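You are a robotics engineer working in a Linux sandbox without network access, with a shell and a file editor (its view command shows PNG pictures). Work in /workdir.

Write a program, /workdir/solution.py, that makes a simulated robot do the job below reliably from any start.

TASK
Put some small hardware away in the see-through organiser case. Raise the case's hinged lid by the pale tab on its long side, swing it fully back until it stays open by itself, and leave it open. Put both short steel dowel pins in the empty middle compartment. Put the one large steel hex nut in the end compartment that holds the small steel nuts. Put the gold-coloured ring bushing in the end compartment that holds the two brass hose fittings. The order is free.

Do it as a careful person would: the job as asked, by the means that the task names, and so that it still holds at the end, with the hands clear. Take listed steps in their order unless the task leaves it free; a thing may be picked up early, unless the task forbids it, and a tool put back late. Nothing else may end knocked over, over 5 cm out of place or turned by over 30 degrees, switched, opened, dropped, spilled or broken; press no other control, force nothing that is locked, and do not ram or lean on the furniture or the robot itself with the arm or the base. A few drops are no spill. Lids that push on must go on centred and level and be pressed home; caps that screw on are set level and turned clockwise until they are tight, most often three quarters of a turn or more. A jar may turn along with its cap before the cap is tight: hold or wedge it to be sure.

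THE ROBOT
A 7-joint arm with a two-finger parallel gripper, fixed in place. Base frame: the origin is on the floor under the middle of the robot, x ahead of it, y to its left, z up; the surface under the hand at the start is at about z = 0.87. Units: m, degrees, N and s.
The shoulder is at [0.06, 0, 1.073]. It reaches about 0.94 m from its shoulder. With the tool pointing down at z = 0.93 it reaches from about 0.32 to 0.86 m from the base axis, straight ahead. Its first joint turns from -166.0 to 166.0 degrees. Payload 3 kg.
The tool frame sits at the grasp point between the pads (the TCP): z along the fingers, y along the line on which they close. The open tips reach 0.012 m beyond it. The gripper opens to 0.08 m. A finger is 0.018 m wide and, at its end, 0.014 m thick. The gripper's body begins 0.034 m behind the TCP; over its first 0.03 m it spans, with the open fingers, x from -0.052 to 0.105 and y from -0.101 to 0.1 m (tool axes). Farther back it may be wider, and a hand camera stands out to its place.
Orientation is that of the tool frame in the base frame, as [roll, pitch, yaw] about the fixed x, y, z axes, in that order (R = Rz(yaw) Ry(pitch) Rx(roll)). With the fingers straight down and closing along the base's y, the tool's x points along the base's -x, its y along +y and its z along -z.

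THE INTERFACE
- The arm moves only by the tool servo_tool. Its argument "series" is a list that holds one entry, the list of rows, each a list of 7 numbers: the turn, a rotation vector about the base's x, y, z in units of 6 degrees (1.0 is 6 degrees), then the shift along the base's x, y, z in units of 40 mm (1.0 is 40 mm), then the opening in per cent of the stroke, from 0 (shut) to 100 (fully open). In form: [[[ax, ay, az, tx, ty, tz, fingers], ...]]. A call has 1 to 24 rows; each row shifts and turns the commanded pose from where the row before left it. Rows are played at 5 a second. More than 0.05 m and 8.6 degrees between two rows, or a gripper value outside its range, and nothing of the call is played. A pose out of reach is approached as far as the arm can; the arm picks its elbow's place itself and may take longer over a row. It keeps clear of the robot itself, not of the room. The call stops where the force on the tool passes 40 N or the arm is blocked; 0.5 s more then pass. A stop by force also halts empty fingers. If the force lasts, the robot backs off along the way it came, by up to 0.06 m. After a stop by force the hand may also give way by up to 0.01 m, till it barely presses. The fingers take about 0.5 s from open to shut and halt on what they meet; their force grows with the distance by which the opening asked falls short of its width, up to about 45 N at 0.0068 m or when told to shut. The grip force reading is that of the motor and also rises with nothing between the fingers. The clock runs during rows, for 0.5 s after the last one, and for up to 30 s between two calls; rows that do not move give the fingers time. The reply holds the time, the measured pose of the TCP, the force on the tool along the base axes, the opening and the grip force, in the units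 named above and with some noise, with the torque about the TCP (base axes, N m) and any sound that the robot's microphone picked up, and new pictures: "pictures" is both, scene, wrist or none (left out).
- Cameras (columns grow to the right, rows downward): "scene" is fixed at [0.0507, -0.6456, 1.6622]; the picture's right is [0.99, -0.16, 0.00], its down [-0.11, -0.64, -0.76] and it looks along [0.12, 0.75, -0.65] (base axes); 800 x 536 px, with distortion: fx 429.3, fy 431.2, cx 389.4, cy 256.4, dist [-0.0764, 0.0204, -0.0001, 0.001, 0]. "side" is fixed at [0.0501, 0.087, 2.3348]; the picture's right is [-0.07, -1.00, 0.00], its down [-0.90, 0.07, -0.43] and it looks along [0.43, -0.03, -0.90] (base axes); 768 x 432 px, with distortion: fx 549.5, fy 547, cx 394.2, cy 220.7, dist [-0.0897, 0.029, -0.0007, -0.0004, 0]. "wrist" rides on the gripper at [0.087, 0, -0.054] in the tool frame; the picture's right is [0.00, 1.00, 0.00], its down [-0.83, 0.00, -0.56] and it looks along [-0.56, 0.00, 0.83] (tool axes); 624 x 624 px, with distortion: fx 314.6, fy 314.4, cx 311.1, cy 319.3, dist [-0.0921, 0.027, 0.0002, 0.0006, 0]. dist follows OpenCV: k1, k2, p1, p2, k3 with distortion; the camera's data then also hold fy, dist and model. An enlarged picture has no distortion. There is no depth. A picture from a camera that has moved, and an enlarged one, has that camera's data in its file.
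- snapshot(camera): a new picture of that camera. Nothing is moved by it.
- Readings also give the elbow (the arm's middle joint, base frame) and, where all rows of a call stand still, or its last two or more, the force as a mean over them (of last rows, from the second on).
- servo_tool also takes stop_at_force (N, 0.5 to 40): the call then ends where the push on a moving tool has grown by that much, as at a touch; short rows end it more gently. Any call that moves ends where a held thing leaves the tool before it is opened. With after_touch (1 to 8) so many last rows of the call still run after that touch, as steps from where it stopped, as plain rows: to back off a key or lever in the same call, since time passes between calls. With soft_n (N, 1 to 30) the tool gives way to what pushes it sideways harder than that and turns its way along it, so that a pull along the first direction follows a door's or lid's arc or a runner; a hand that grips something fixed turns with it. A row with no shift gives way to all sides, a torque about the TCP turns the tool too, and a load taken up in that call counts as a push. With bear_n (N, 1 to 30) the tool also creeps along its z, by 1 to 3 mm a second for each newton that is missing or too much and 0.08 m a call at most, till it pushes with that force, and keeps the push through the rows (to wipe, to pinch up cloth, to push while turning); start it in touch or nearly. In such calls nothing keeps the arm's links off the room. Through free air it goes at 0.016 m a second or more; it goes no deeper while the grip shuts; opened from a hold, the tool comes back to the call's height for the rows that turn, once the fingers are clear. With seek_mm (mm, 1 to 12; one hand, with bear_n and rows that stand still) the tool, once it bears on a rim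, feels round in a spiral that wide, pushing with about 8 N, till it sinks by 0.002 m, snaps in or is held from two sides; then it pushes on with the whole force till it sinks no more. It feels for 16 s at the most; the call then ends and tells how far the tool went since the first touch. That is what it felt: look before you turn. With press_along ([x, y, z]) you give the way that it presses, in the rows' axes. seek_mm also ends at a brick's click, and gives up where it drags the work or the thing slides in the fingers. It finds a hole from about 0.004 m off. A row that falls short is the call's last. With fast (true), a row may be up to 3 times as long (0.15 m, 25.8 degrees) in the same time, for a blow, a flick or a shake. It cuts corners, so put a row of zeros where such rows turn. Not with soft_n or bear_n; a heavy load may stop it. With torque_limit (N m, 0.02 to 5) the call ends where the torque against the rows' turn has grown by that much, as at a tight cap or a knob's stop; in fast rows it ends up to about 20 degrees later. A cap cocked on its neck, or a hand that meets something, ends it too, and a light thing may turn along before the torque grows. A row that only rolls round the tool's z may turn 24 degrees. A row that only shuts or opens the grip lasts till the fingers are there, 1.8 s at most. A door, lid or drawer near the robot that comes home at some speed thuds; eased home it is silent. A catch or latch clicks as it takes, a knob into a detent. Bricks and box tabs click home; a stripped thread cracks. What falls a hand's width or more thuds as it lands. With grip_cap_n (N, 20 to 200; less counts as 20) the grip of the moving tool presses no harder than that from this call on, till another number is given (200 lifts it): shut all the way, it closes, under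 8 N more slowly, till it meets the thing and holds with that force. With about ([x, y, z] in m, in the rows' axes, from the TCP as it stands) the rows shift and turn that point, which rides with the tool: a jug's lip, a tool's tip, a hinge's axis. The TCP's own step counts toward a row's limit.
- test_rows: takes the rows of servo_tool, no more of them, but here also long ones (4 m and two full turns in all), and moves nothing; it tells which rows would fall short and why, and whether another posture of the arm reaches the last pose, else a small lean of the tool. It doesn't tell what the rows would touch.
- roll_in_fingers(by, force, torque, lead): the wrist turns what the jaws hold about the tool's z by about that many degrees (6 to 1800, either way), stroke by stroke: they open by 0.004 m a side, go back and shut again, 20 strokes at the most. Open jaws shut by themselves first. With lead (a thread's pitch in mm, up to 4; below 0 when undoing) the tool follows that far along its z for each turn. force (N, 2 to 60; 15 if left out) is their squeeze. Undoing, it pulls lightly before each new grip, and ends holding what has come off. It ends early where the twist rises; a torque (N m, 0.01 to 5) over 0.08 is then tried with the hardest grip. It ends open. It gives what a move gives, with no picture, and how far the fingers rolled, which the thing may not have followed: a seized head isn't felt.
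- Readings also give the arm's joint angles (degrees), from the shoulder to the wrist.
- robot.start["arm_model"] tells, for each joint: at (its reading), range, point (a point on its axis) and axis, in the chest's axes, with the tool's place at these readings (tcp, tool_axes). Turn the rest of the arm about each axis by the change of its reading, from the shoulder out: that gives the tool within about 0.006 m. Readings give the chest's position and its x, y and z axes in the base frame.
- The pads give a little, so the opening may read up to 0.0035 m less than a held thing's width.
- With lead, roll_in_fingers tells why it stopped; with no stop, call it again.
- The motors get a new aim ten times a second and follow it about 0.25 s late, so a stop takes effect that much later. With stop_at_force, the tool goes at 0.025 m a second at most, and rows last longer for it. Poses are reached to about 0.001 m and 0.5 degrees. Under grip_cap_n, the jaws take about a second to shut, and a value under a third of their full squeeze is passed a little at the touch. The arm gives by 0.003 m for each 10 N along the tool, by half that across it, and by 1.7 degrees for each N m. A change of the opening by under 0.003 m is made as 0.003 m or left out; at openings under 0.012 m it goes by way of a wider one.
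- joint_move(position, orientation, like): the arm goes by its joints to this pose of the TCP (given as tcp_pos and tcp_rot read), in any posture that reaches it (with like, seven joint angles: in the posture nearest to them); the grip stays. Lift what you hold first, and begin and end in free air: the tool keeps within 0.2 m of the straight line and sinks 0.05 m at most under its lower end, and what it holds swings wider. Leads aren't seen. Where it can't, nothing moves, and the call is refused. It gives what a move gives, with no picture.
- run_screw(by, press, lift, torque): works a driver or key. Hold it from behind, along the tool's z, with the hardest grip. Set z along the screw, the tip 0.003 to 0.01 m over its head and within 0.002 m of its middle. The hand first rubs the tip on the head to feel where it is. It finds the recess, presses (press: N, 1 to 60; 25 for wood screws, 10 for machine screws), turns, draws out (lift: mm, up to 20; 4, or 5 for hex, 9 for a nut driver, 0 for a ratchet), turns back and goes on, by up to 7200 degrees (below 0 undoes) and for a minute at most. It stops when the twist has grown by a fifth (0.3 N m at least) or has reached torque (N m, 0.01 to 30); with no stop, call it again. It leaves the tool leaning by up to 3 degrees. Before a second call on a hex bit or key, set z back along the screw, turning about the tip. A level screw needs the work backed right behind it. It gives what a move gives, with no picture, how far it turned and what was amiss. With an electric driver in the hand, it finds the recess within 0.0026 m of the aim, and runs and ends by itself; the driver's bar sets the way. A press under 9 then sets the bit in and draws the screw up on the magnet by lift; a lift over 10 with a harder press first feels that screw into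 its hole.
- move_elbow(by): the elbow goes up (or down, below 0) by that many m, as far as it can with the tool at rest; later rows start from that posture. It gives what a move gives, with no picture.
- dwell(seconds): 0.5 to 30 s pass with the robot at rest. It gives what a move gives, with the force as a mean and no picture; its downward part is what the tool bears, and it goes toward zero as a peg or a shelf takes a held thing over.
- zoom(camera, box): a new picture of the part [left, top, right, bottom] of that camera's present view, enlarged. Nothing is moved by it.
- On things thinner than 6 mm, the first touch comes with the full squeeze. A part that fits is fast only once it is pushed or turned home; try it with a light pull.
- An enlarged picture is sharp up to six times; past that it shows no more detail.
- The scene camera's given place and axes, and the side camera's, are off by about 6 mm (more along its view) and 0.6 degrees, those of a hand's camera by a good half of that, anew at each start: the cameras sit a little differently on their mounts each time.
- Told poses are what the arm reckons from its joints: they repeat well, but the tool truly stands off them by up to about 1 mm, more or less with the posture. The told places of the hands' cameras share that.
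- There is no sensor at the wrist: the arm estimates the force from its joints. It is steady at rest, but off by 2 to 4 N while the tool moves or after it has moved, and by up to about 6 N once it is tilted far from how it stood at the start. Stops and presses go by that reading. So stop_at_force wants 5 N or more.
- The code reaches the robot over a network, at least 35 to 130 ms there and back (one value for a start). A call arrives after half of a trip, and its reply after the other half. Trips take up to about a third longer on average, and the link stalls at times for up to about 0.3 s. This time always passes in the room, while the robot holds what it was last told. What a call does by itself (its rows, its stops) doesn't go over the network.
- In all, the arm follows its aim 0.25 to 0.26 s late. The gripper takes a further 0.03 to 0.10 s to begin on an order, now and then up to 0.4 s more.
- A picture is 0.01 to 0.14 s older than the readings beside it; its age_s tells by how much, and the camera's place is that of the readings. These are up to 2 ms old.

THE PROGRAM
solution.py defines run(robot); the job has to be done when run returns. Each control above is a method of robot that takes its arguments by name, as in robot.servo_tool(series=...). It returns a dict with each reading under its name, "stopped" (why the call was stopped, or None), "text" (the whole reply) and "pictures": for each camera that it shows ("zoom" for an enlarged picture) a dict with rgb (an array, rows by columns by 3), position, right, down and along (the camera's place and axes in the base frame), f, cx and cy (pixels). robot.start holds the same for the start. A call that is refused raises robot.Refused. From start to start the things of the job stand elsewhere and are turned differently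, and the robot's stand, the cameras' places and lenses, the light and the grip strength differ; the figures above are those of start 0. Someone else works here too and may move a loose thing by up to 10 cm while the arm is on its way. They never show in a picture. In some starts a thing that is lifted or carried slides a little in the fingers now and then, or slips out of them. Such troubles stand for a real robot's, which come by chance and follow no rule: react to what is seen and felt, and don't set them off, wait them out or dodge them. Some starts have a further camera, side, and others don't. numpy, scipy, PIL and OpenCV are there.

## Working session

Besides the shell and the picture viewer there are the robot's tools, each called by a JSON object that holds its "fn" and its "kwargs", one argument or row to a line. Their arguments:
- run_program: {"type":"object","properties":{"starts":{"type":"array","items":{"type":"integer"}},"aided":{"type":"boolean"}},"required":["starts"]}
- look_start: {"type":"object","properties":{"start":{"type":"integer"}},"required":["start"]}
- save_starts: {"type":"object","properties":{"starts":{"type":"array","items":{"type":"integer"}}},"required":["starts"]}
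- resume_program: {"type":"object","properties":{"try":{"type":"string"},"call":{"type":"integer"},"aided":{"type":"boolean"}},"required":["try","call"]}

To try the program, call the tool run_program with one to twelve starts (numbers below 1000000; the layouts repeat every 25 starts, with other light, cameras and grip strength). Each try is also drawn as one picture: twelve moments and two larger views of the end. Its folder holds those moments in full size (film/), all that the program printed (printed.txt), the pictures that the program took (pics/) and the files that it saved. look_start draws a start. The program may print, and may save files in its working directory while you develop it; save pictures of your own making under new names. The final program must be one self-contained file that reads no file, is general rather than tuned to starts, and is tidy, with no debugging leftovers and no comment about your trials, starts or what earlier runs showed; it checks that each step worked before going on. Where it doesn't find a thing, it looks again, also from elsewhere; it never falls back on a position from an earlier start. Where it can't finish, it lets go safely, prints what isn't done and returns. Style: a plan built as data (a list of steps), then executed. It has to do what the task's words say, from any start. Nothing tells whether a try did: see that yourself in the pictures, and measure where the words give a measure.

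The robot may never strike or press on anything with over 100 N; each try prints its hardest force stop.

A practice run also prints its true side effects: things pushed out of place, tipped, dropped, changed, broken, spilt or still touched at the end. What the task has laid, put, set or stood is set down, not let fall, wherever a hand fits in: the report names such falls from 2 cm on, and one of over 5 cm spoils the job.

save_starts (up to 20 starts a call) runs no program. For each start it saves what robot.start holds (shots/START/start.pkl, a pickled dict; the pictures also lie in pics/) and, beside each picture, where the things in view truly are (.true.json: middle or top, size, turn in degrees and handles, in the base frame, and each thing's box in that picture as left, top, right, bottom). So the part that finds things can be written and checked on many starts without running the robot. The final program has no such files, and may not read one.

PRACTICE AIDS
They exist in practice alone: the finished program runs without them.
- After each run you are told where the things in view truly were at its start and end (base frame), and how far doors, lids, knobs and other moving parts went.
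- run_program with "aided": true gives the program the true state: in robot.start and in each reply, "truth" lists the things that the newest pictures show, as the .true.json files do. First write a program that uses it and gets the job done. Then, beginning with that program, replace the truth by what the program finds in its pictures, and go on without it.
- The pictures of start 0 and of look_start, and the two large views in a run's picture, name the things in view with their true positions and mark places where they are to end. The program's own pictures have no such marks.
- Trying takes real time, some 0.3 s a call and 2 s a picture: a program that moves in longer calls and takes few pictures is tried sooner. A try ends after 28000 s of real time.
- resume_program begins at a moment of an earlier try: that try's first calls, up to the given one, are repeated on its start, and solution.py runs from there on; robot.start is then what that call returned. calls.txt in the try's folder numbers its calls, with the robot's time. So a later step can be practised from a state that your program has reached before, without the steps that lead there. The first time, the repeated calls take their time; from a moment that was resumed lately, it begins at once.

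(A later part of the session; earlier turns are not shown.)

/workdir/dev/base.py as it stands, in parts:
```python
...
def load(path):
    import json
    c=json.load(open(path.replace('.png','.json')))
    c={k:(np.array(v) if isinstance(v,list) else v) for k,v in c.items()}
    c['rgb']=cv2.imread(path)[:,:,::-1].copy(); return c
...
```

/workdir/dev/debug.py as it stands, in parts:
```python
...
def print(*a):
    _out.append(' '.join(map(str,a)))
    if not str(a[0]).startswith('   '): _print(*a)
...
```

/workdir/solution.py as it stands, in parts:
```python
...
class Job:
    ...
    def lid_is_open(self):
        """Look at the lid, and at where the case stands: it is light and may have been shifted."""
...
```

{"fn": "run_program", "kwargs": {
  "starts": [31005,32021,33011,34002,35015,36018,37022,38024,39009,41013,42019,43000]
}}

```text
start 31005: the program ran to its end; ended at 339 s after 171 calls; force stops 0; side effects: none; picture: runs/029_start31005/film.png
truly, at the start (base frame, m): fitting organiser box lid middle [0.465, 0.38, 0.967], turned to -0.0 degrees (shut 0.0, open 150.0); dowel pin middle [0.24, 0.611, 0.876], turned 119.0 degrees; fitting organiser box middle compartment top [0.467, 0.382, 0.873], turned -45.0 degrees; dowel pin middle [0.317, 0.806, 0.876], turned 48.0 degrees; hex nut middle [0.009, 0.566, 0.875], turned -178.0 degrees; fitting organiser box left compartment top [0.384, 0.464, 0.873], turned -45.0 degrees; bronze bushing middle [0.216, 0.372, 0.882], turned 142.0 degrees; fitting organiser box right compartment top [0.549, 0.299, 0.873], turned -45.0 degrees
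truly, at the end (base frame, m): fitting organiser box lid middle [0.615, 0.53, 1.038], turned to 142.8 degrees (shut 0.0, open 150.0); dowel pin middle [0.462, 0.384, 0.879], turned -142.0 degrees; fitting organiser box middle compartment top [0.467, 0.383, 0.873], turned -45.0 degrees; dowel pin middle [0.483, 0.363, 0.879], turned -45.0 degrees; hex nut middle [0.401, 0.447, 0.878], turned 135.0 degrees; fitting organiser box left compartment top [0.385, 0.465, 0.873], turned -45.0 degrees; bronze bushing middle [0.534, 0.313, 0.885], turned 59.0 degrees; fitting organiser box right compartment top [0.55, 0.3, 0.873], turned -45.0 degrees; fitting organiser box middle [0.467, 0.383, 0.917], turned -45.0 degrees; hose fitting middle [0.459, 0.258, 0.891], turned -38.0 degrees; hose fitting middle [0.483, 0.235, 0.891], turned -44.0 degrees; hex nut middle [0.328, 0.387, 0.876], turned -48.0 degrees; hex nut middle [0.308, 0.405, 0.876], turned -40.0 degrees; hex nut middle [0.288, 0.426, 0.876], turned -37.0 degrees; steel parallel middle [0.58, 0.725, 1.268], turned -44.0 degrees; quick-change holder middle [0.82, 0.495, 1.293], turned -46.0 degrees
truly, parts that move: fitting organiser box lid turns from 0 (shut) to 150 (open) degrees: -0 at the start, -0 to 142.8 on the way, 142.8 at the end
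All is put away.

start 32021: the program ran to its end; ended at 369 s after 191 calls; force stops 0; side effects: none; picture: runs/029_start32021/film.png
truly, at the start (base frame, m): fitting organiser box lid middle [0.5, 0.416, 0.967], turned to -0.0 degrees (shut 0.0, open 150.0); dowel pin middle [-0.016, 0.665, 0.876], turned 131.0 degrees; fitting organiser box middle compartment top [0.502, 0.417, 0.873], turned -45.0 degrees; dowel pin middle [0.145, 0.916, 0.876], turned 165.0 degrees; hex nut middle [-0.002, 0.739, 0.875], turned 171.0 degrees; fitting organiser box left compartment top [0.419, 0.5, 0.873], turned -45.0 degrees; bronze bushing middle [0.255, 0.521, 0.882], turned -113.0 degrees; fitting organiser box right compartment top [0.584, 0.335, 0.873], turned -45.0 degrees
truly, at the end (base frame, m): fitting organiser box lid middle [0.651, 0.566, 1.038], turned to 142.9 degrees (shut 0.0, open 150.0); dowel pin middle [0.52, 0.397, 0.879], turned 135.0 degrees; fitting organiser box middle compartment top [0.502, 0.418, 0.873], turned -45.0 degrees; dowel pin middle [0.493, 0.425, 0.879], turned -135.0 degrees; hex nut middle [0.435, 0.483, 0.878], turned -166.0 degrees; fitting organiser box left compartment top [0.42, 0.501, 0.873], turned -45.0 degrees; bronze bushing middle [0.566, 0.354, 0.885], turned -164.0 degrees; fitting organiser box right compartment top [0.585, 0.336, 0.873], turned -45.0 degrees; fitting organiser box middle [0.502, 0.418, 0.917], turned -45.0 degrees; hose fitting middle [0.493, 0.294, 0.891], turned -39.0 degrees; hose fitting middle [0.518, 0.27, 0.891], turned -44.0 degrees; hex nut middle [0.363, 0.423, 0.876], turned -48.0 degrees; hex nut middle [0.343, 0.442, 0.876], turned -41.0 degrees;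 hex nut middle [0.323, 0.463, 0.876], turned -38.0 degrees; steel parallel middle [0.615, 0.76, 1.268], turned -44.0 degrees; quick-change holder middle [0.856, 0.53, 1.293], turned -46.0 degrees
truly, parts that move: fitting organiser box lid turns from 0 (shut) to 150 (open) degrees: -0 at the start, -0 to 142.9 on the way, 142.9 at the end
put the large nut with the small nuts: the hex nut slipped out of the fingers
All is put away.

start 33011: the program ran to its end; ended at 369 s after 179 calls; force stops 0; side effects: none; picture: runs/029_start33011/film.png
truly, at the start (base frame, m): fitting organiser box lid middle [0.309, -0.465, 0.967], turned to -0.0 degrees (shut 0.0, open 150.0); dowel pin middle [0.625, -0.177, 0.876], turned 140.0 degrees; fitting organiser box middle compartment top [0.311, -0.467, 0.873], turned -135.0 degrees; dowel pin middle [0.925, -0.027, 0.876], turned -146.0 degrees; hex nut middle [0.709, -0.037, 0.875], turned 17.0 degrees; fitting organiser box left compartment top [0.394, -0.384, 0.873], turned -135.0 degrees; bronze bushing middle [0.482, -0.158, 0.882], turned -24.0 degrees; fitting organiser box right compartment top [0.229, -0.549, 0.873], turned -135.0 degrees
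truly, at the end (base frame, m): fitting organiser box lid middle [0.459, -0.615, 1.037], turned to 143.0 degrees (shut 0.0, open 150.0); dowel pin middle [0.296, -0.482, 0.879], turned 135.0 degrees; fitting organiser box middle compartment top [0.311, -0.467, 0.873], turned -135.0 degrees; dowel pin middle [0.327, -0.452, 0.879], turned -136.0 degrees; hex nut middle [0.378, -0.399, 0.878], turned -14.0 degrees; fitting organiser box left compartment top [0.394, -0.384, 0.873], turned -135.0 degrees; bronze bushing middle [0.246, -0.532, 0.885], turned -106.0 degrees; fitting organiser box right compartment top [0.229, -0.549, 0.873], turned -135.0 degrees; fitting organiser box middle [0.311, -0.467, 0.917], turned -135.0 degrees; hose fitting middle [0.187, -0.458, 0.891], turned -128.0 degrees; hose fitting middle [0.164, -0.482, 0.891], turned -134.0 degrees; hex nut middle [0.316, -0.328, 0.876], turned -138.0 degrees; hex nut middle [0.335, -0.308, 0.876], turned -130.0 degrees; hex nut middle [0.356, -0.287, 0.876], turned -127.0 degrees; steel parallel middle [0.654, -0.58, 1.268], turned -134.0 degrees; quick-change holder middle [0.424, -0.82, 1.293], turned -136.0 degrees
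truly, parts that move: fitting organiser box lid turns from 0 (shut) to 150 (open) degrees: -0 at the start, -0 to 143 on the way, 143 at the end
All is put away.

start 34002: the program ran to its end; ended at 340 s after 168 calls; force stops 0; side effects: none; picture: runs/029_start34002/film.png
truly, at the start (base frame, m): fitting organiser box lid middle [0.465, 0.38, 0.967], turned to -0.0 degrees (shut 0.0, open 150.0); dowel pin middle [0.042, 0.704, 0.876], turned -18.0 degrees; fitting organiser box middle compartment top [0.467, 0.382, 0.873], turned -45.0 degrees; dowel pin middle [0.115, 0.841, 0.876], turned 165.0 degrees; hex nut middle [0.063, 0.779, 0.875], turned -138.0 degrees; fitting organiser box left compartment top [0.384, 0.464, 0.873], turned -45.0 degrees; bronze bushing middle [0.262, 0.537, 0.882], turned -123.0 degrees; fitting organiser box right compartment top [0.549, 0.299, 0.873], turned -45.0 degrees
truly, at the end (base frame, m): fitting organiser box lid middle [0.615, 0.531, 1.038], turned to 142.8 degrees (shut 0.0, open 150.0); dowel pin middle [0.486, 0.366, 0.879], turned -45.0 degrees; fitting organiser box middle compartment top [0.467, 0.383, 0.873], turned -45.0 degrees; dowel pin middle [0.462, 0.388, 0.879], turned -135.0 degrees; hex nut middle [0.398, 0.451, 0.878], turned 135.0 degrees; fitting organiser box left compartment top [0.385, 0.466, 0.873], turned -45.0 degrees; bronze bushing middle [0.561, 0.292, 0.885], turned -168.0 degrees; fitting organiser box right compartment top [0.549, 0.3, 0.873], turned -45.0 degrees; fitting organiser box middle [0.467, 0.383, 0.917], turned -45.0 degrees; hose fitting middle [0.458, 0.259, 0.891], turned -39.0 degrees; hose fitting middle [0.482, 0.235, 0.891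], turned -44.0 degrees; hex nut middle [0.328, 0.388, 0.876], turned -48.0 degrees; hex nut middle [0.308, 0.406, 0.876], turned -41.0 degrees; hex nut middle [0.288, 0.427, 0.876], turned -38.0 degrees; steel parallel middle [0.58, 0.725, 1.268], turned -44.0 degrees; quick-change holder middle [0.82, 0.495, 1.293], turned -46.0 degrees
truly, parts that move: fitting organiser box lid turns from 0 (shut) to 150 (open) degrees: -0 at the start, -0 to 142.8 on the way, 142.8 at the end
All is put away.

start 35015: the program ran to its end; ended at 354 s after 175 calls; force stops 0; side effects: none; picture: runs/029_start35015/film.png
truly, at the start (base frame, m): fitting organiser box lid middle [0.598, -0.01, 0.967], turned to -0.0 degrees (shut 0.0, open 150.0); dowel pin middle [0.66, 0.433, 0.876], turned 131.0 degrees; fitting organiser box middle compartment top [0.6, -0.01, 0.873], turned -90.0 degrees; dowel pin middle [0.704, 0.618, 0.876], turned 159.0 degrees; hex nut middle [0.523, 0.558, 0.875], turned -167.0 degrees; fitting organiser box left compartment top [0.6, 0.107, 0.873], turned -90.0 degrees; bronze bushing middle [0.394, 0.349, 0.882], turned 162.0 degrees; fitting organiser box right compartment top [0.6, -0.127, 0.873], turned -90.0 degrees
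truly, at the end (base frame, m): fitting organiser box lid middle [0.81, -0.01, 1.038], turned to 142.8 degrees (shut 0.0, open 150.0); dowel pin middle [0.6, 0.013, 0.879], turned 0.0 degrees; fitting organiser box middle compartment top [0.601, -0.01, 0.873], turned -90.0 degrees; dowel pin middle [0.601, -0.024, 0.879], turned 89.0 degrees; hex nut middle [0.601, 0.129, 0.878], turned 90.0 degrees; fitting organiser box left compartment top [0.601, 0.107, 0.873], turned -90.0 degrees; bronze bushing middle [0.6, -0.102, 0.885], turned 32.0 degrees; fitting organiser box right compartment top [0.601, -0.127, 0.873], turned -90.0 degrees; fitting organiser box middle [0.601, -0.01, 0.917], turned -90.0 degrees; hose fitting middle [0.507, -0.092, 0.891], turned -83.0 degrees; hose fitting middle [0.508, -0.125, 0.891], turned -89.0 degrees; hex nut middle [0.506, 0.092, 0.876], turned -93.0 degrees; hex nut middle [0.505, 0.119, 0.876], turned -86.0 degrees; hex nut middle [0.506, 0.148, 0.876], turned -82.0 degrees; steel parallel middle [0.922, 0.152, 1.268], turned -89.0 degrees; quick-change holder middle [0.93, -0.18, 1.293], turned -91.0 degrees
truly, parts that move: fitting organiser box lid turns from 0 (shut) to 150 (open) degrees: -0 at the start, -0 to 143 on the way, 142.8 at the end
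put a pin in the middle compartment: the arm fell short of a pose
All is put away.

start 36018: the program ran to its end; ended at 318 s after 159 calls; force stops 0; side effects: none; picture: runs/029_start36018/film.png
truly, at the start (base frame, m): fitting organiser box lid middle [0.5, 0.345, 0.967], turned to -0.0 degrees (shut 0.0, open 150.0); dowel pin middle [0.114, 0.573, 0.876], turned 63.0 degrees; fitting organiser box middle compartment top [0.502, 0.346, 0.873], turned -45.0 degrees; dowel pin middle [0.105, 0.676, 0.876], turned 35.0 degrees; hex nut middle [0.317, 0.518, 0.875], turned -147.0 degrees; fitting organiser box left compartment top [0.42, 0.429, 0.873], turned -45.0 degrees; bronze bushing middle [0.218, 0.379, 0.882], turned 82.0 degrees; fitting organiser box right compartment top [0.585, 0.264, 0.873], turned -45.0 degrees
truly, at the end (base frame, m): fitting organiser box lid middle [0.65, 0.495, 1.037], turned to 142.9 degrees (shut 0.0, open 150.0); dowel pin middle [0.483, 0.366, 0.879], turned -45.0 degrees; fitting organiser box middle compartment top [0.502, 0.347, 0.873], turned -45.0 degrees; dowel pin middle [0.518, 0.329, 0.879], turned 135.0 degrees; hex nut middle [0.403, 0.445, 0.878], turned -165.0 degrees; fitting organiser box left compartment top [0.42, 0.429, 0.873], turned -45.0 degrees; bronze bushing middle [0.569, 0.281, 0.885], turned 8.0 degrees; fitting organiser box right compartment top [0.585, 0.264, 0.873], turned -45.0 degrees; fitting organiser box middle [0.502, 0.347, 0.917], turned -45.0 degrees; hose fitting middle [0.493, 0.222, 0.891], turned -38.0 degrees; hose fitting middle [0.518, 0.199, 0.891], turned -44.0 degrees; hex nut middle [0.363, 0.352, 0.876], turned -48.0 degrees; hex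 nut middle [0.343, 0.37, 0.876], turned -40.0 degrees; hex nut middle [0.323, 0.391, 0.876], turned -37.0 degrees; steel parallel middle [0.615, 0.689, 1.268], turned -44.0 degrees; quick-change holder middle [0.856, 0.459, 1.293], turned -46.0 degrees
truly, parts that move: fitting organiser box lid turns from 0 (shut) to 150 (open) degrees: -0 at the start, -0 to 142.9 on the way, 142.9 at the end
All is put away.

start 37022: the program ran to its end; ended at 326 s after 166 calls; force stops 0; side effects: none; picture: runs/029_start37022/film.png
truly, at the start (base frame, m): fitting organiser box lid middle [0.465, 0.309, 0.967], turned to -0.0 degrees (shut 0.0, open 150.0); dowel pin middle [0.1, 0.424, 0.876], turned 14.0 degrees; fitting organiser box middle compartment top [0.467, 0.311, 0.873], turned -45.0 degrees; dowel pin middle [-0.018, 0.646, 0.876], turned 148.0 degrees; hex nut middle [0.064, 0.66, 0.875], turned 94.0 degrees; fitting organiser box left compartment top [0.384, 0.394, 0.873], turned -45.0 degrees; bronze bushing middle [0.27, 0.212, 0.882], turned -137.0 degrees; fitting organiser box right compartment top [0.549, 0.229, 0.873], turned -45.0 degrees
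truly, at the end (base frame, m): fitting organiser box lid middle [0.615, 0.459, 1.038], turned to 142.9 degrees (shut 0.0, open 150.0); dowel pin middle [0.486, 0.294, 0.879], turned -45.0 degrees; fitting organiser box middle compartment top [0.467, 0.312, 0.873], turned -45.0 degrees; dowel pin middle [0.449, 0.329, 0.879], turned -45.0 degrees; hex nut middle [0.402, 0.377, 0.878], turned 75.0 degrees; fitting organiser box left compartment top [0.385, 0.394, 0.873], turned -45.0 degrees; bronze bushing middle [0.534, 0.245, 0.885], turned 139.0 degrees; fitting organiser box right compartment top [0.549, 0.229, 0.873], turned -45.0 degrees; fitting organiser box middle [0.467, 0.312, 0.917], turned -45.0 degrees; hose fitting middle [0.458, 0.187, 0.891], turned -38.0 degrees; hose fitting middle [0.483, 0.164, 0.891], turned -44.0 degrees; hex nut middle [0.328, 0.316, 0.876], turned -48.0 degrees; hex nut middle [0.308, 0.335, 0.876], turned -40.0 degrees; hex nut middle [0.288, 0.356, 0.876], turned -37.0 degrees; steel parallel middle [0.58, 0.654, 1.268], turned -44.0 degrees; quick-change holder middle [0.82, 0.424, 1.293], turned -46.0 degrees
truly, parts that move: fitting organiser box lid turns from 0 (shut) to 150 (open) degrees: -0 at the start, -0 to 142.9 on the way, 142.9 at the end
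All is put away.

start 38024: the program ran to its end; ended at 381 s after 189 calls; force stops 0; side effects: none; picture: runs/029_start38024/film.png
truly, at the start (base frame, m): fitting organiser box lid middle [0.168, -0.536, 0.967], turned to -0.0 degrees (shut 0.0, open 150.0); dowel pin middle [0.306, -0.111, 0.876], turned -61.0 degrees; fitting organiser box middle compartment top [0.17, -0.537, 0.873], turned -135.0 degrees; dowel pin middle [0.839, -0.105, 0.876], turned -38.0 degrees; hex nut middle [0.386, -0.266, 0.875], turned -140.0 degrees; fitting organiser box left compartment top [0.252, -0.455, 0.873], turned -135.0 degrees; bronze bushing middle [0.228, -0.183, 0.882], turned 179.0 degrees; fitting organiser box right compartment top [0.087, -0.62, 0.873], turned -135.0 degrees
truly, at the end (base frame, m): fitting organiser box lid middle [0.318, -0.686, 1.038], turned to 142.8 degrees (shut 0.0, open 150.0); dowel pin middle [0.186, -0.522, 0.879], turned -135.0 degrees; fitting organiser box middle compartment top [0.17, -0.538, 0.873], turned -135.0 degrees; dowel pin middle [0.154, -0.553, 0.879], turned -134.0 degrees; hex nut middle [0.235, -0.472, 0.878], turned 165.0 degrees; fitting organiser box left compartment top [0.253, -0.455, 0.873], turned -135.0 degrees; bronze bushing middle [0.102, -0.604, 0.885], turned 105.0 degrees; fitting organiser box right compartment top [0.088, -0.621, 0.873], turned -135.0 degrees; fitting organiser box middle [0.17, -0.538, 0.917], turned -135.0 degrees; hose fitting middle [0.046, -0.529, 0.891], turned -128.0 degrees; hose fitting middle [0.022, -0.554, 0.891], turned -134.0 degrees; hex nut middle [0.175, -0.399, 0.876], turned -138.0 degrees; hex nut middle [0.193, -0.379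, 0.876], turned -130.0 degrees; hex nut middle [0.214, -0.359, 0.876], turned -127.0 degrees; steel parallel middle [0.512, -0.651, 1.268], turned -134.0 degrees; quick-change holder middle [0.283, -0.891, 1.293], turned -136.0 degrees
truly, parts that move: fitting organiser box lid turns from 0 (shut) to 150 (open) degrees: -0 at the start, -0 to 142.8 on the way, 142.8 at the end
All is put away.

start 39009: the program ran to its end; ended at 332 s after 166 calls; force stops 0; side effects: none; picture: runs/029_start39009/film.png
truly, at the start (base frame, m): fitting organiser box lid middle [0.548, -0.11, 0.967], turned to -0.0 degrees (shut 0.0, open 150.0); dowel pin middle [0.504, 0.439, 0.876], turned -64.0 degrees; fitting organiser box middle compartment top [0.55, -0.11, 0.873], turned -90.0 degrees; dowel pin middle [0.7, 0.628, 0.876], turned -127.0 degrees; hex nut middle [0.524, 0.343, 0.875], turned -102.0 degrees; fitting organiser box left compartment top [0.55, 0.007, 0.873], turned -90.0 degrees; bronze bushing middle [0.397, 0.327, 0.882], turned -151.0 degrees; fitting organiser box right compartment top [0.55, -0.227, 0.873], turned -90.0 degrees; quick-change holder middle [0.88, -0.28, 1.293], turned -91.0 degrees; steel parallel middle [0.872, 0.052, 1.268], turned -89.0 degrees; plastic case middle [0.925, -0.121, 1.285], turned -92.0 degrees; fitting organiser box middle [0.55, -0.11, 0.917], turned -90.0 degrees; hose fitting middle [0.456, -0.192, 0.891], turned -83.0 degrees
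truly, at the end (base frame, m): fitting organiser box lid middle [0.76, -0.11, 1.038], turned to 142.8 degrees (shut 0.0, open 150.0); dowel pin middle [0.55, -0.135, 0.879], turned -90.0 degrees; fitting organiser box middle compartment top [0.552, -0.11, 0.873], turned -90.0 degrees; dowel pin middle [0.549, -0.088, 0.879], turned -90.0 degrees; hex nut middle [0.55, -0.015, 0.878], turned -150.0 degrees; fitting organiser box left compartment top [0.552, 0.007, 0.873], turned -90.0 degrees; bronze bushing middle [0.549, -0.203, 0.885], turned 65.0 degrees; fitting organiser box right compartment top [0.551, -0.227, 0.873], turned -90.0 degrees; fitting organiser box middle [0.552, -0.11, 0.917], turned -90.0 degrees; hose fitting middle [0.457, -0.191, 0.891], turned -84.0 degrees; hose fitting middle [0.458, -0.225, 0.891], turned -89.0 degrees; hex nut middle [0.457, -0.008, 0.876], turned -93.0 degrees; hex nut middle [0.456, 0.019, 0.876], turned -86.0 degrees; hex nut middle [0.456, 0.048, 0.876], turned -83.0 degrees; steel parallel middle [0.872, 0.052, 1.268], turned -89.0 degrees; quick-change holder middle [0.88, -0.28, 1.293], turned -91.0 degrees
truly, parts that move: fitting organiser box lid turns from 0 (shut) to 150 (open) degrees: -0 at the start, -0 to 142.8 on the way, 142.8 at the end
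All is put away.

start 41013: the program ran to its end; ended at 313 s after 160 calls; force stops 0; side effects: none; picture: runs/029_start41013/film.png
truly, at the start (base frame, m): fitting organiser box lid middle [0.597, -0.11, 0.967], turned to -0.0 degrees (shut 0.0, open 150.0); dowel pin middle [0.441, 0.239, 0.876], turned 169.0 degrees; fitting organiser box middle compartment top [0.6, -0.11, 0.873], turned -90.0 degrees; dowel pin middle [0.655, 0.355, 0.876], turned 10.0 degrees; hex nut middle [0.641, 0.311, 0.875], turned -150.0 degrees; fitting organiser box left compartment top [0.6, 0.006, 0.873], turned -90.0 degrees; bronze bushing middle [0.496, 0.293, 0.882], turned 11.0 degrees; fitting organiser box right compartment top [0.6, -0.227, 0.873], turned -90.0 degrees
truly, at the end (base frame, m): fitting organiser box lid middle [0.81, -0.11, 1.038], turned to 142.9 degrees (shut 0.0, open 150.0); dowel pin middle [0.599, -0.085, 0.879], turned 90.0 degrees; fitting organiser box middle compartment top [0.601, -0.11, 0.873], turned -90.0 degrees; dowel pin middle [0.598, -0.134, 0.879], turned 90.0 degrees; hex nut middle [0.599, -0.017, 0.878], turned -150.0 degrees; fitting organiser box left compartment top [0.601, 0.007, 0.873], turned -90.0 degrees; bronze bushing middle [0.598, -0.204, 0.885], turned -107.0 degrees; fitting organiser box right compartment top [0.601, -0.226, 0.873], turned -90.0 degrees; fitting organiser box middle [0.601, -0.11, 0.917], turned -90.0 degrees; hose fitting middle [0.507, -0.191, 0.891], turned -84.0 degrees; hose fitting middle [0.507, -0.225, 0.891], turned -89.0 degrees; hex nut middle [0.506, -0.008, 0.876], turned -93.0 degrees; hex nut middle [0.505, 0.019, 0.876], turned -86.0 degrees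; hex nut middle [0.506, 0.048, 0.876], turned -83.0 degrees; steel parallel middle [0.922, 0.052, 1.268], turned -89.0 degrees; quick-change holder middle [0.93, -0.281, 1.293], turned -91.0 degrees
truly, parts that move: fitting organiser box lid turns from 0 (shut) to 150 (open) degrees: -0 at the start, -0 to 142.9 on the way, 142.9 at the end
All is put away.

start 42019: the program ran to its end; ended at 353 s after 172 calls; force stops 0; side effects: none; picture: runs/029_start42019/film.png
truly, at the start (base frame, m): fitting organiser box lid middle [0.345, -0.43, 0.967], turned to -0.0 degrees (shut 0.0, open 150.0); dowel pin middle [0.627, 0.07, 0.876], turned -90.0 degrees; fitting organiser box middle compartment top [0.346, -0.431, 0.873], turned -135.0 degrees; dowel pin middle [0.748, 0.153, 0.876], turned 88.0 degrees; hex nut middle [0.677, -0.176, 0.875], turned -86.0 degrees; fitting organiser box left compartment top [0.429, -0.349, 0.873], turned -135.0 degrees; bronze bushing middle [0.465, -0.181, 0.882], turned 13.0 degrees; fitting organiser box right compartment top [0.264, -0.514, 0.873], turned -135.0 degrees
truly, at the end (base frame, m): fitting organiser box lid middle [0.495, -0.58, 1.038], turned to 142.9 degrees (shut 0.0, open 150.0); dowel pin middle [0.326, -0.45, 0.879], turned -135.0 degrees; fitting organiser box middle compartment top [0.348, -0.432, 0.873], turned -135.0 degrees; dowel pin middle [0.367, -0.413, 0.879], turned -135.0 degrees; hex nut middle [0.414, -0.365, 0.878], turned -75.0 degrees; fitting organiser box left compartment top [0.43, -0.349, 0.873], turned -135.0 degrees; bronze bushing middle [0.282, -0.497, 0.885], turned -25.0 degrees; fitting organiser box right compartment top [0.265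, -0.514, 0.873], turned -135.0 degrees; fitting organiser box middle [0.348, -0.432, 0.917], turned -135.0 degrees; hose fitting middle [0.223, -0.423, 0.891], turned -129.0 degrees; hose fitting middle [0.2, -0.447, 0.891], turned -134.0 degrees; hex nut middle [0.352, -0.293, 0.876], turned -138.0 degrees; hex nut middle [0.371, -0.272, 0.876], turned -131.0 degrees; hex nut middle [0.392, -0.252, 0.876], turned -128.0 degrees; steel parallel middle [0.689, -0.544, 1.268], turned -134.0 degrees; quick-change holder middle [0.459, -0.785, 1.293], turned -136.0 degrees
truly, parts that move: fitting organiser box lid turns from 0 (shut) to 150 (open) degrees: -0 at the start, -0 to 142.9 on the way, 142.9 at the end
All is put away.

start 43000: the program ran to its end; ended at 320 s after 166 calls; force stops 0; side effects: none; picture: runs/029_start43000/film.png
truly, at the start (base frame, m): fitting organiser box lid middle [0.598, -0.11, 0.967], turned to -0.0 degrees (shut 0.0, open 150.0); dowel pin middle [0.458, 0.273, 0.876], turned -163.0 degrees; fitting organiser box middle compartment top [0.6, -0.11, 0.873], turned -90.0 degrees; dowel pin middle [0.607, 0.473, 0.876], turned 152.0 degrees; hex nut middle [0.396, 0.08, 0.875], turned -139.0 degrees; fitting organiser box left compartment top [0.6, 0.007, 0.873], turned -90.0 degrees; bronze bushing middle [0.476, 0.394, 0.882], turned -75.0 degrees; fitting organiser box right compartment top [0.6, -0.227, 0.873], turned -90.0 degrees
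truly, at the end (base frame, m): fitting organiser box lid middle [0.81, -0.11, 1.038], turned to 142.9 degrees (shut 0.0, open 150.0); dowel pin middle [0.6, -0.083, 0.879], turned 90.0 degrees; fitting organiser box middle compartment top [0.601, -0.11, 0.873], turned -90.0 degrees; dowel pin middle [0.599, -0.138, 0.879], turned 90.0 degrees; hex nut middle [0.6, 0.031, 0.878], turned 150.0 degrees; fitting organiser box left compartment top [0.601, 0.007, 0.873], turned -90.0 degrees; bronze bushing middle [0.599, -0.252, 0.885], turned -137.0 degrees; fitting organiser box right compartment top [0.601, -0.226, 0.873], turned -90.0 degrees; fitting organiser box middle [0.601, -0.11, 0.917], turned -90.0 degrees; hose fitting middle [0.507, -0.191, 0.891], turned -83.0 degrees; hose fitting middle [0.507, -0.225, 0.891], turned -89.0 degrees; hex nut middle [0.506, -0.008, 0.876], turned -93.0 degrees; hex nut middle [0.505, 0.019, 0.876], turned -86.0 degrees; hex nut middle [0.505, 0.048, 0.876], turned -83.0 degrees; steel parallel middle [0.922, 0.052, 1.268], turned -89.0 degrees; quick-change holder middle [0.93, -0.28, 1.293], turned -91.0 degrees
truly, parts that move: fitting organiser box lid turns from 0 (shut) to 150 (open) degrees: -0 at the start, -0 to 142.9 on the way, 142.9 at the end; red tool cabinet top drawer slides from 0 (shut) to 344 (open) mm: 0 at the start, 0 to 0 on the way, 0 at the end
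All is put away.
```

```bash
cd /workdir && diff dev/solution_25of25.py solution.py; ls runs/029_start32021 runs/029_start32021/film | head -40; cat runs/029_start32021/printed.txt; sed -n 55,110p runs/029_start32021/calls.txt | cut -c1-170
python3 - <<'E'
import numpy as np
# start: (middle compartment xy, turn, pin, pin, nut, bushing, a small nut, a fitting) as reported at the end
R={31005:((.467,.383),-45,(.462,.384),(.483,.363),(.401,.447),(.534,.313),(.308,.405),(.459,.258)),
32021:((.502,.418),-45,(.52,.397),(.493,.425),(.435,.483),(.566,.354),(.343,.442),(.493,.294)),
33011:((.311,-.467),-135,(.296,-.482),(.327,-.452),(.378,-.399),(.246,-.532),(.335,-.308),(.187,-.458)),
34002:((.467,.383),-45,(.486,.366),(.462,.388),(.398,.451),(.561,.292),(.308,.406),(.458,.259)),
35015:((.601,-.01),-90,(.6,.013),(.601,-.024),(.601,.129),(.6,-.102),(.505,.119),(.507,-.092)),
36018:((.502,.347),-45,(.483,.366),(.518,.329),(.403,.445),(.569,.281),(.343,.37),(.493,.222)),
37022:((.467,.312),-45,(.486,.294),(.449,.329),(.402,.377),(.534,.245),(.308,.335),(.458,.187)),
38024:((.17,-.538),-135,(.186,-.522),(.154,-.553),(.235,-.472),(.102,-.604),(.193,-.379),(.046,-.529)),
39009:((.552,-.11),-90,(.55,-.135),(.549,-.088),(.55,-.015),(.549,-.203),(.456,.019),(.457,-.191)),
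41013:((.601,-.11),-90,(.599,-.085),(.598,-.134),(.599,-.017),(.598,-.204),(.505,.019),(.507,-.191)),
42019:((.348,-.432),-135,(.326,-.45),(.367,-.413),(.414,-.365),(.282,-.497),(.371,-.272),(.223,-.423)),
43000:((.601,-.11),-90,(.6,-.083),(.599,-.138),(.6,.031),(.599,-.252),(.505,.019),(.507,-.191))}
for s,(c,t,*p) in R.items():
    a=np.radians(t); L=np.array([np.cos(a),np.sin(a)]); D=np.array([-L[1],L[0]])
    q=np.array(p)-c; k=np.round(q@L/.1165).astype(int)
    print(s, 'ok' if k[0]==k[1]==0 and k[2]==k[4]!=0 and k[3]==k[5]!=0 and (abs(q@D)<.11).all() else 'BAD', np.round((q@L-k*.1165)[:4]*1000))
E
```

```text
784c784
<         endwise = [(part.yaw + askew, 0.8 + (askew / 10) ** 2, kind.length) for askew in range(-15, 16, 5)]
---
>         endwise = [(part.yaw + askew, 0.8 + (askew / 10) ** 2, kind.length) for askew in range(-10, 11, 5)]
runs/029_start32021:
calls.txt
film
film.png
pics
printed.txt
solution.py

runs/029_start32021/film:
00_0s.png
01_19s.png
02_46s.png
03_69s.png
04_91s.png
05_118s.png
06_144s.png
07_183s.png
08_218s.png
09_260s.png
10_329s.png
11_369s.png
put the large nut with the small nuts: the hex nut slipped out of the fingers
All is put away.
55 118.6 s servo_tool
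56 119.6 s servo_tool
57 121.3 s servo_tool
58 126.3 s servo_tool
59 127.1 s servo_tool
60 129.9 s servo_tool
61 130.7 s servo_tool
62 130.9 s zoom
63 134.6 s servo_tool
64 135.4 s servo_tool
65 138.5 s servo_tool
66 139.3 s servo_tool
67 139.8 s zoom
68 144.5 s servo_tool
69 145.2 s servo_tool
70 145.3 s zoom
71 148.3 s test_rows
72 149.6 s servo_tool
73 152.8 s servo_tool
74 153.5 s servo_tool
75 153.6 s zoom
76 155.8 s servo_tool
77 157.6 s servo_tool
78 159.8 s servo_tool
79 160.8 s servo_tool
80 162.3 s servo_tool
81 163.1 s servo_tool
82 163.2 s test_rows
83 166.6 s servo_tool
84 167.4 s servo_tool
85 170.2 s servo_tool
86 170.9 s servo_tool
87 173.9 s servo_tool
88 174.6 s servo_tool
89 174.7 s zoom
90 176.2 s zoom
91 178.4 s servo_tool
92 179.2 s servo_tool
93 179.3 s zoom
94 182.8 s test_rows
95 183.7 s servo_tool
96 186.9 s servo_tool
97 187.7 s servo_tool
98 187.8 s zoom
99 190.0 s servo_tool
100 191.8 s servo_tool
101 193.9 s servo_tool
102 194.9 s servo_tool
103 196.5 s servo_tool
104 197.2 s servo_tool
105 197.3 s test_rows
106 201.5 s servo_tool
107 202.3 s servo_tool
108 206.9 s servo_tool
109 209.0 s servo_tool
110 209.8 s servo_tool
31005 ok [ -4.  25.  25. -20.]
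32021 ok [ 28. -11.  23. -26.]
33011 ok [ 21. -22.  21. -25.]
34002 ok [25. -7. 20. 14.]
35015 ok [-23.  14. -23. -25.]
36018 ok [-27.  24. -23. -22.]
37022 ok [ 26. -25.  25. -22.]
38024 ok [-23.  22.  24. -22.]
39009 ok [ 25. -22.  22. -23.]
41013 ok [-25.  24.  24. -23.]
42019 ok [ 28. -27.  22. -24.]
43000 ok [-27.  28. -25.  26.]
```

View /workdir/runs/029_start32021/film.png

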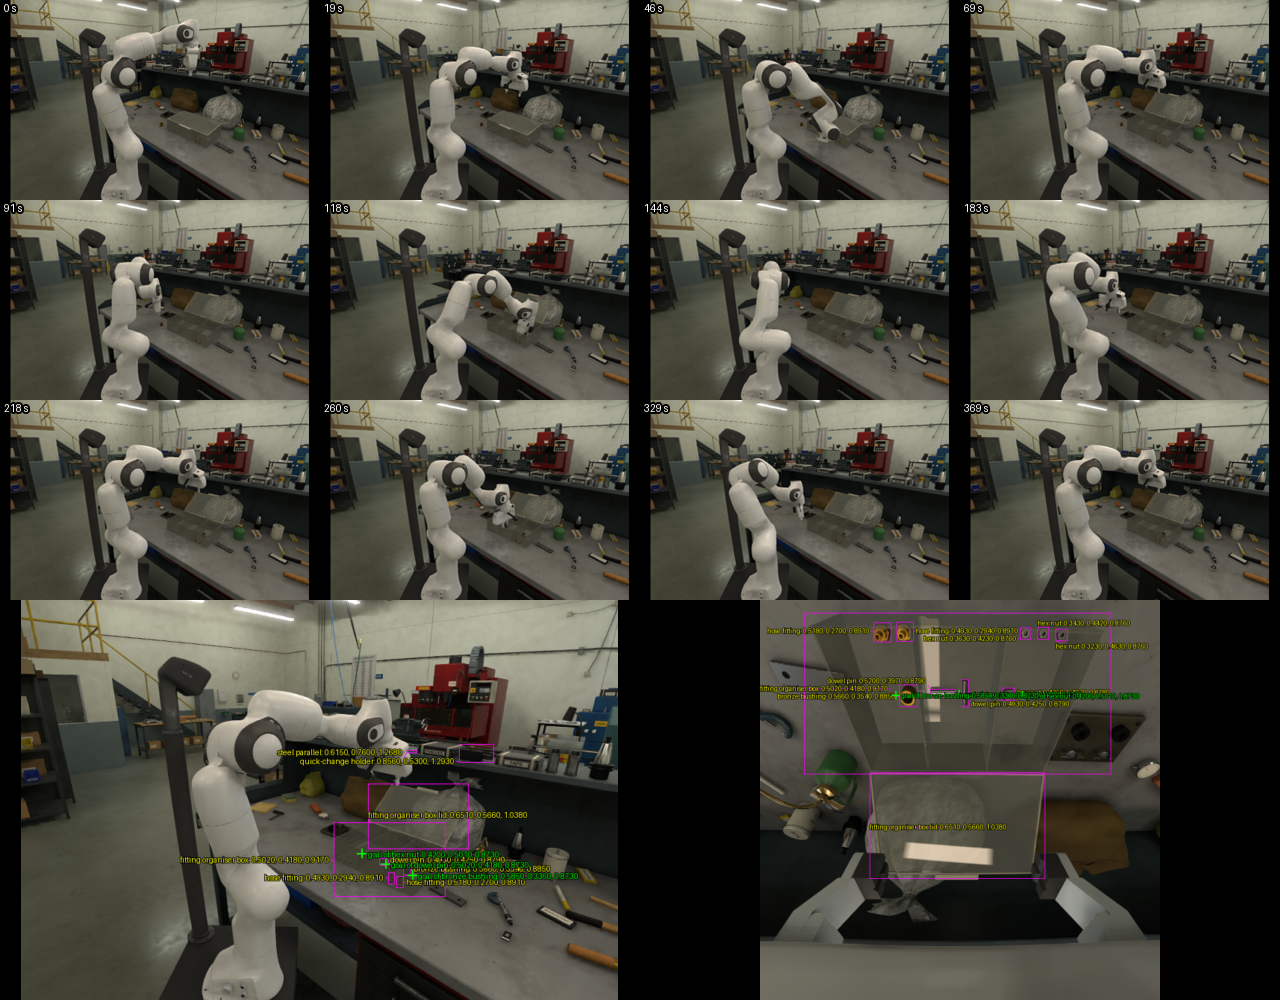

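```bash
cd /workdir && ls runs/029_start32021/pics | grep -v json | sed -n 1,60p | tr '\n' ' '; echo; python3 -c "
import ast;s=open('solution.py').read();ast.parse(s)
print('open(' in s.replace('lid_is_open(',''), 'truth' in s, max(map(len,s.splitlines())))"; cmp solution.py runs/029_start32021/solution.py && echo same
```

```text
000_scene.png 000_side.png 000_wrist.png 002_wrist.png 005_wrist.png 008_wrist.png 010_wrist.png 013_wrist.png 016_wrist.png 019_wrist.png 024_wrist.png 027_wrist.png 038_wrist.png 040_wrist.png 042_wrist.png 045_wrist.png 046_zoom.png 049_wrist.png 050_zoom.png 055_wrist.png 056_zoom.png 077_wrist.png 079_wrist.png 080_zoom.png 083_wrist.png 085_wrist.png 086_zoom.png 089_wrist.png 090_zoom.png 095_wrist.png 096_zoom.png 108_wrist.png 111_wrist.png 112_zoom.png 113_zoom.png 115_wrist.png 116_zoom.png 121_wrist.png 122_zoom.png 140_wrist.png 143_wrist.png 144_zoom.png 146_wrist.png 148_wrist.png 150_zoom.png 152_wrist.png 153_zoom.png 158_wrist.png 159_zoom.png 178_wrist.png 180_wrist.png 181_zoom.png 183_wrist.png 185_wrist.png 186_zoom.png 189_wrist.png 190_zoom.png 196_wrist.png 197_zoom.png 220_wrist.png 
False False 110
same
```

```bash
cd /workdir && python3 - <<'E'
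from PIL import Image
import json
d='runs/029_start32021/pics/'
names=['108_wrist','111_wrist','115_wrist','116_zoom']
im=Image.new('RGB',(1600,400))
for i,n in enumerate(names):
    im.paste(Image.open(d+n+'.png').convert('RGB').resize((400,400)),(400*i,0))
    print(n, json.load(open(d+n+'.json')).get('position'))
im.save('/tmp/slip.png')
E
```

```text
108_wrist [0.3881, 0.3044, 1.2549]
111_wrist [0.1852, 0.3436, 1.1247]
115_wrist [0.1565, 0.3064, 1.1241]
116_zoom [0.1565, 0.3065, 1.1241]
```

View /tmp/slip.png

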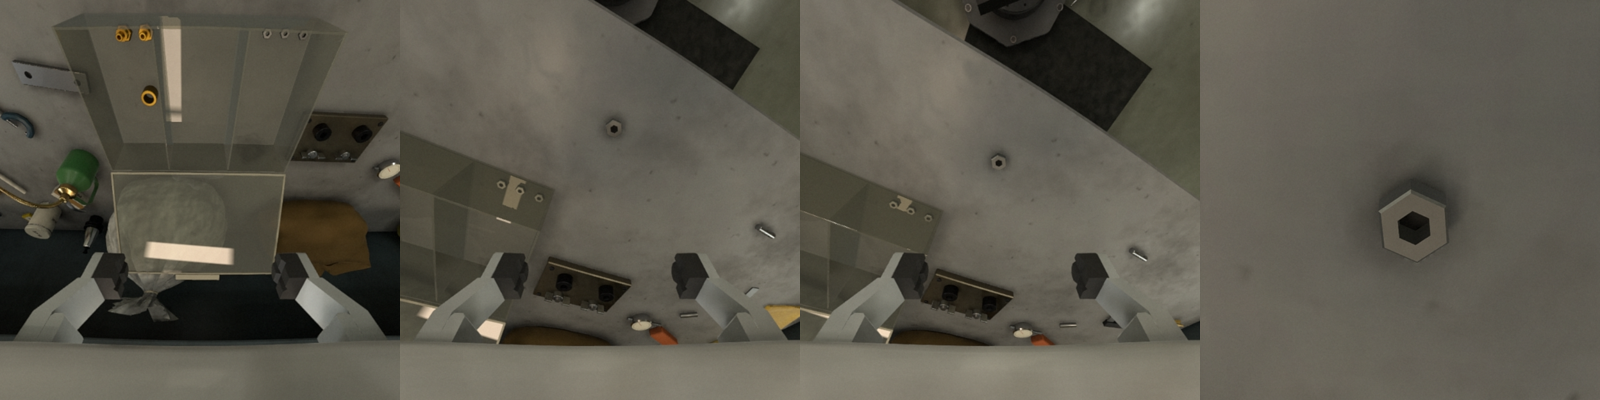

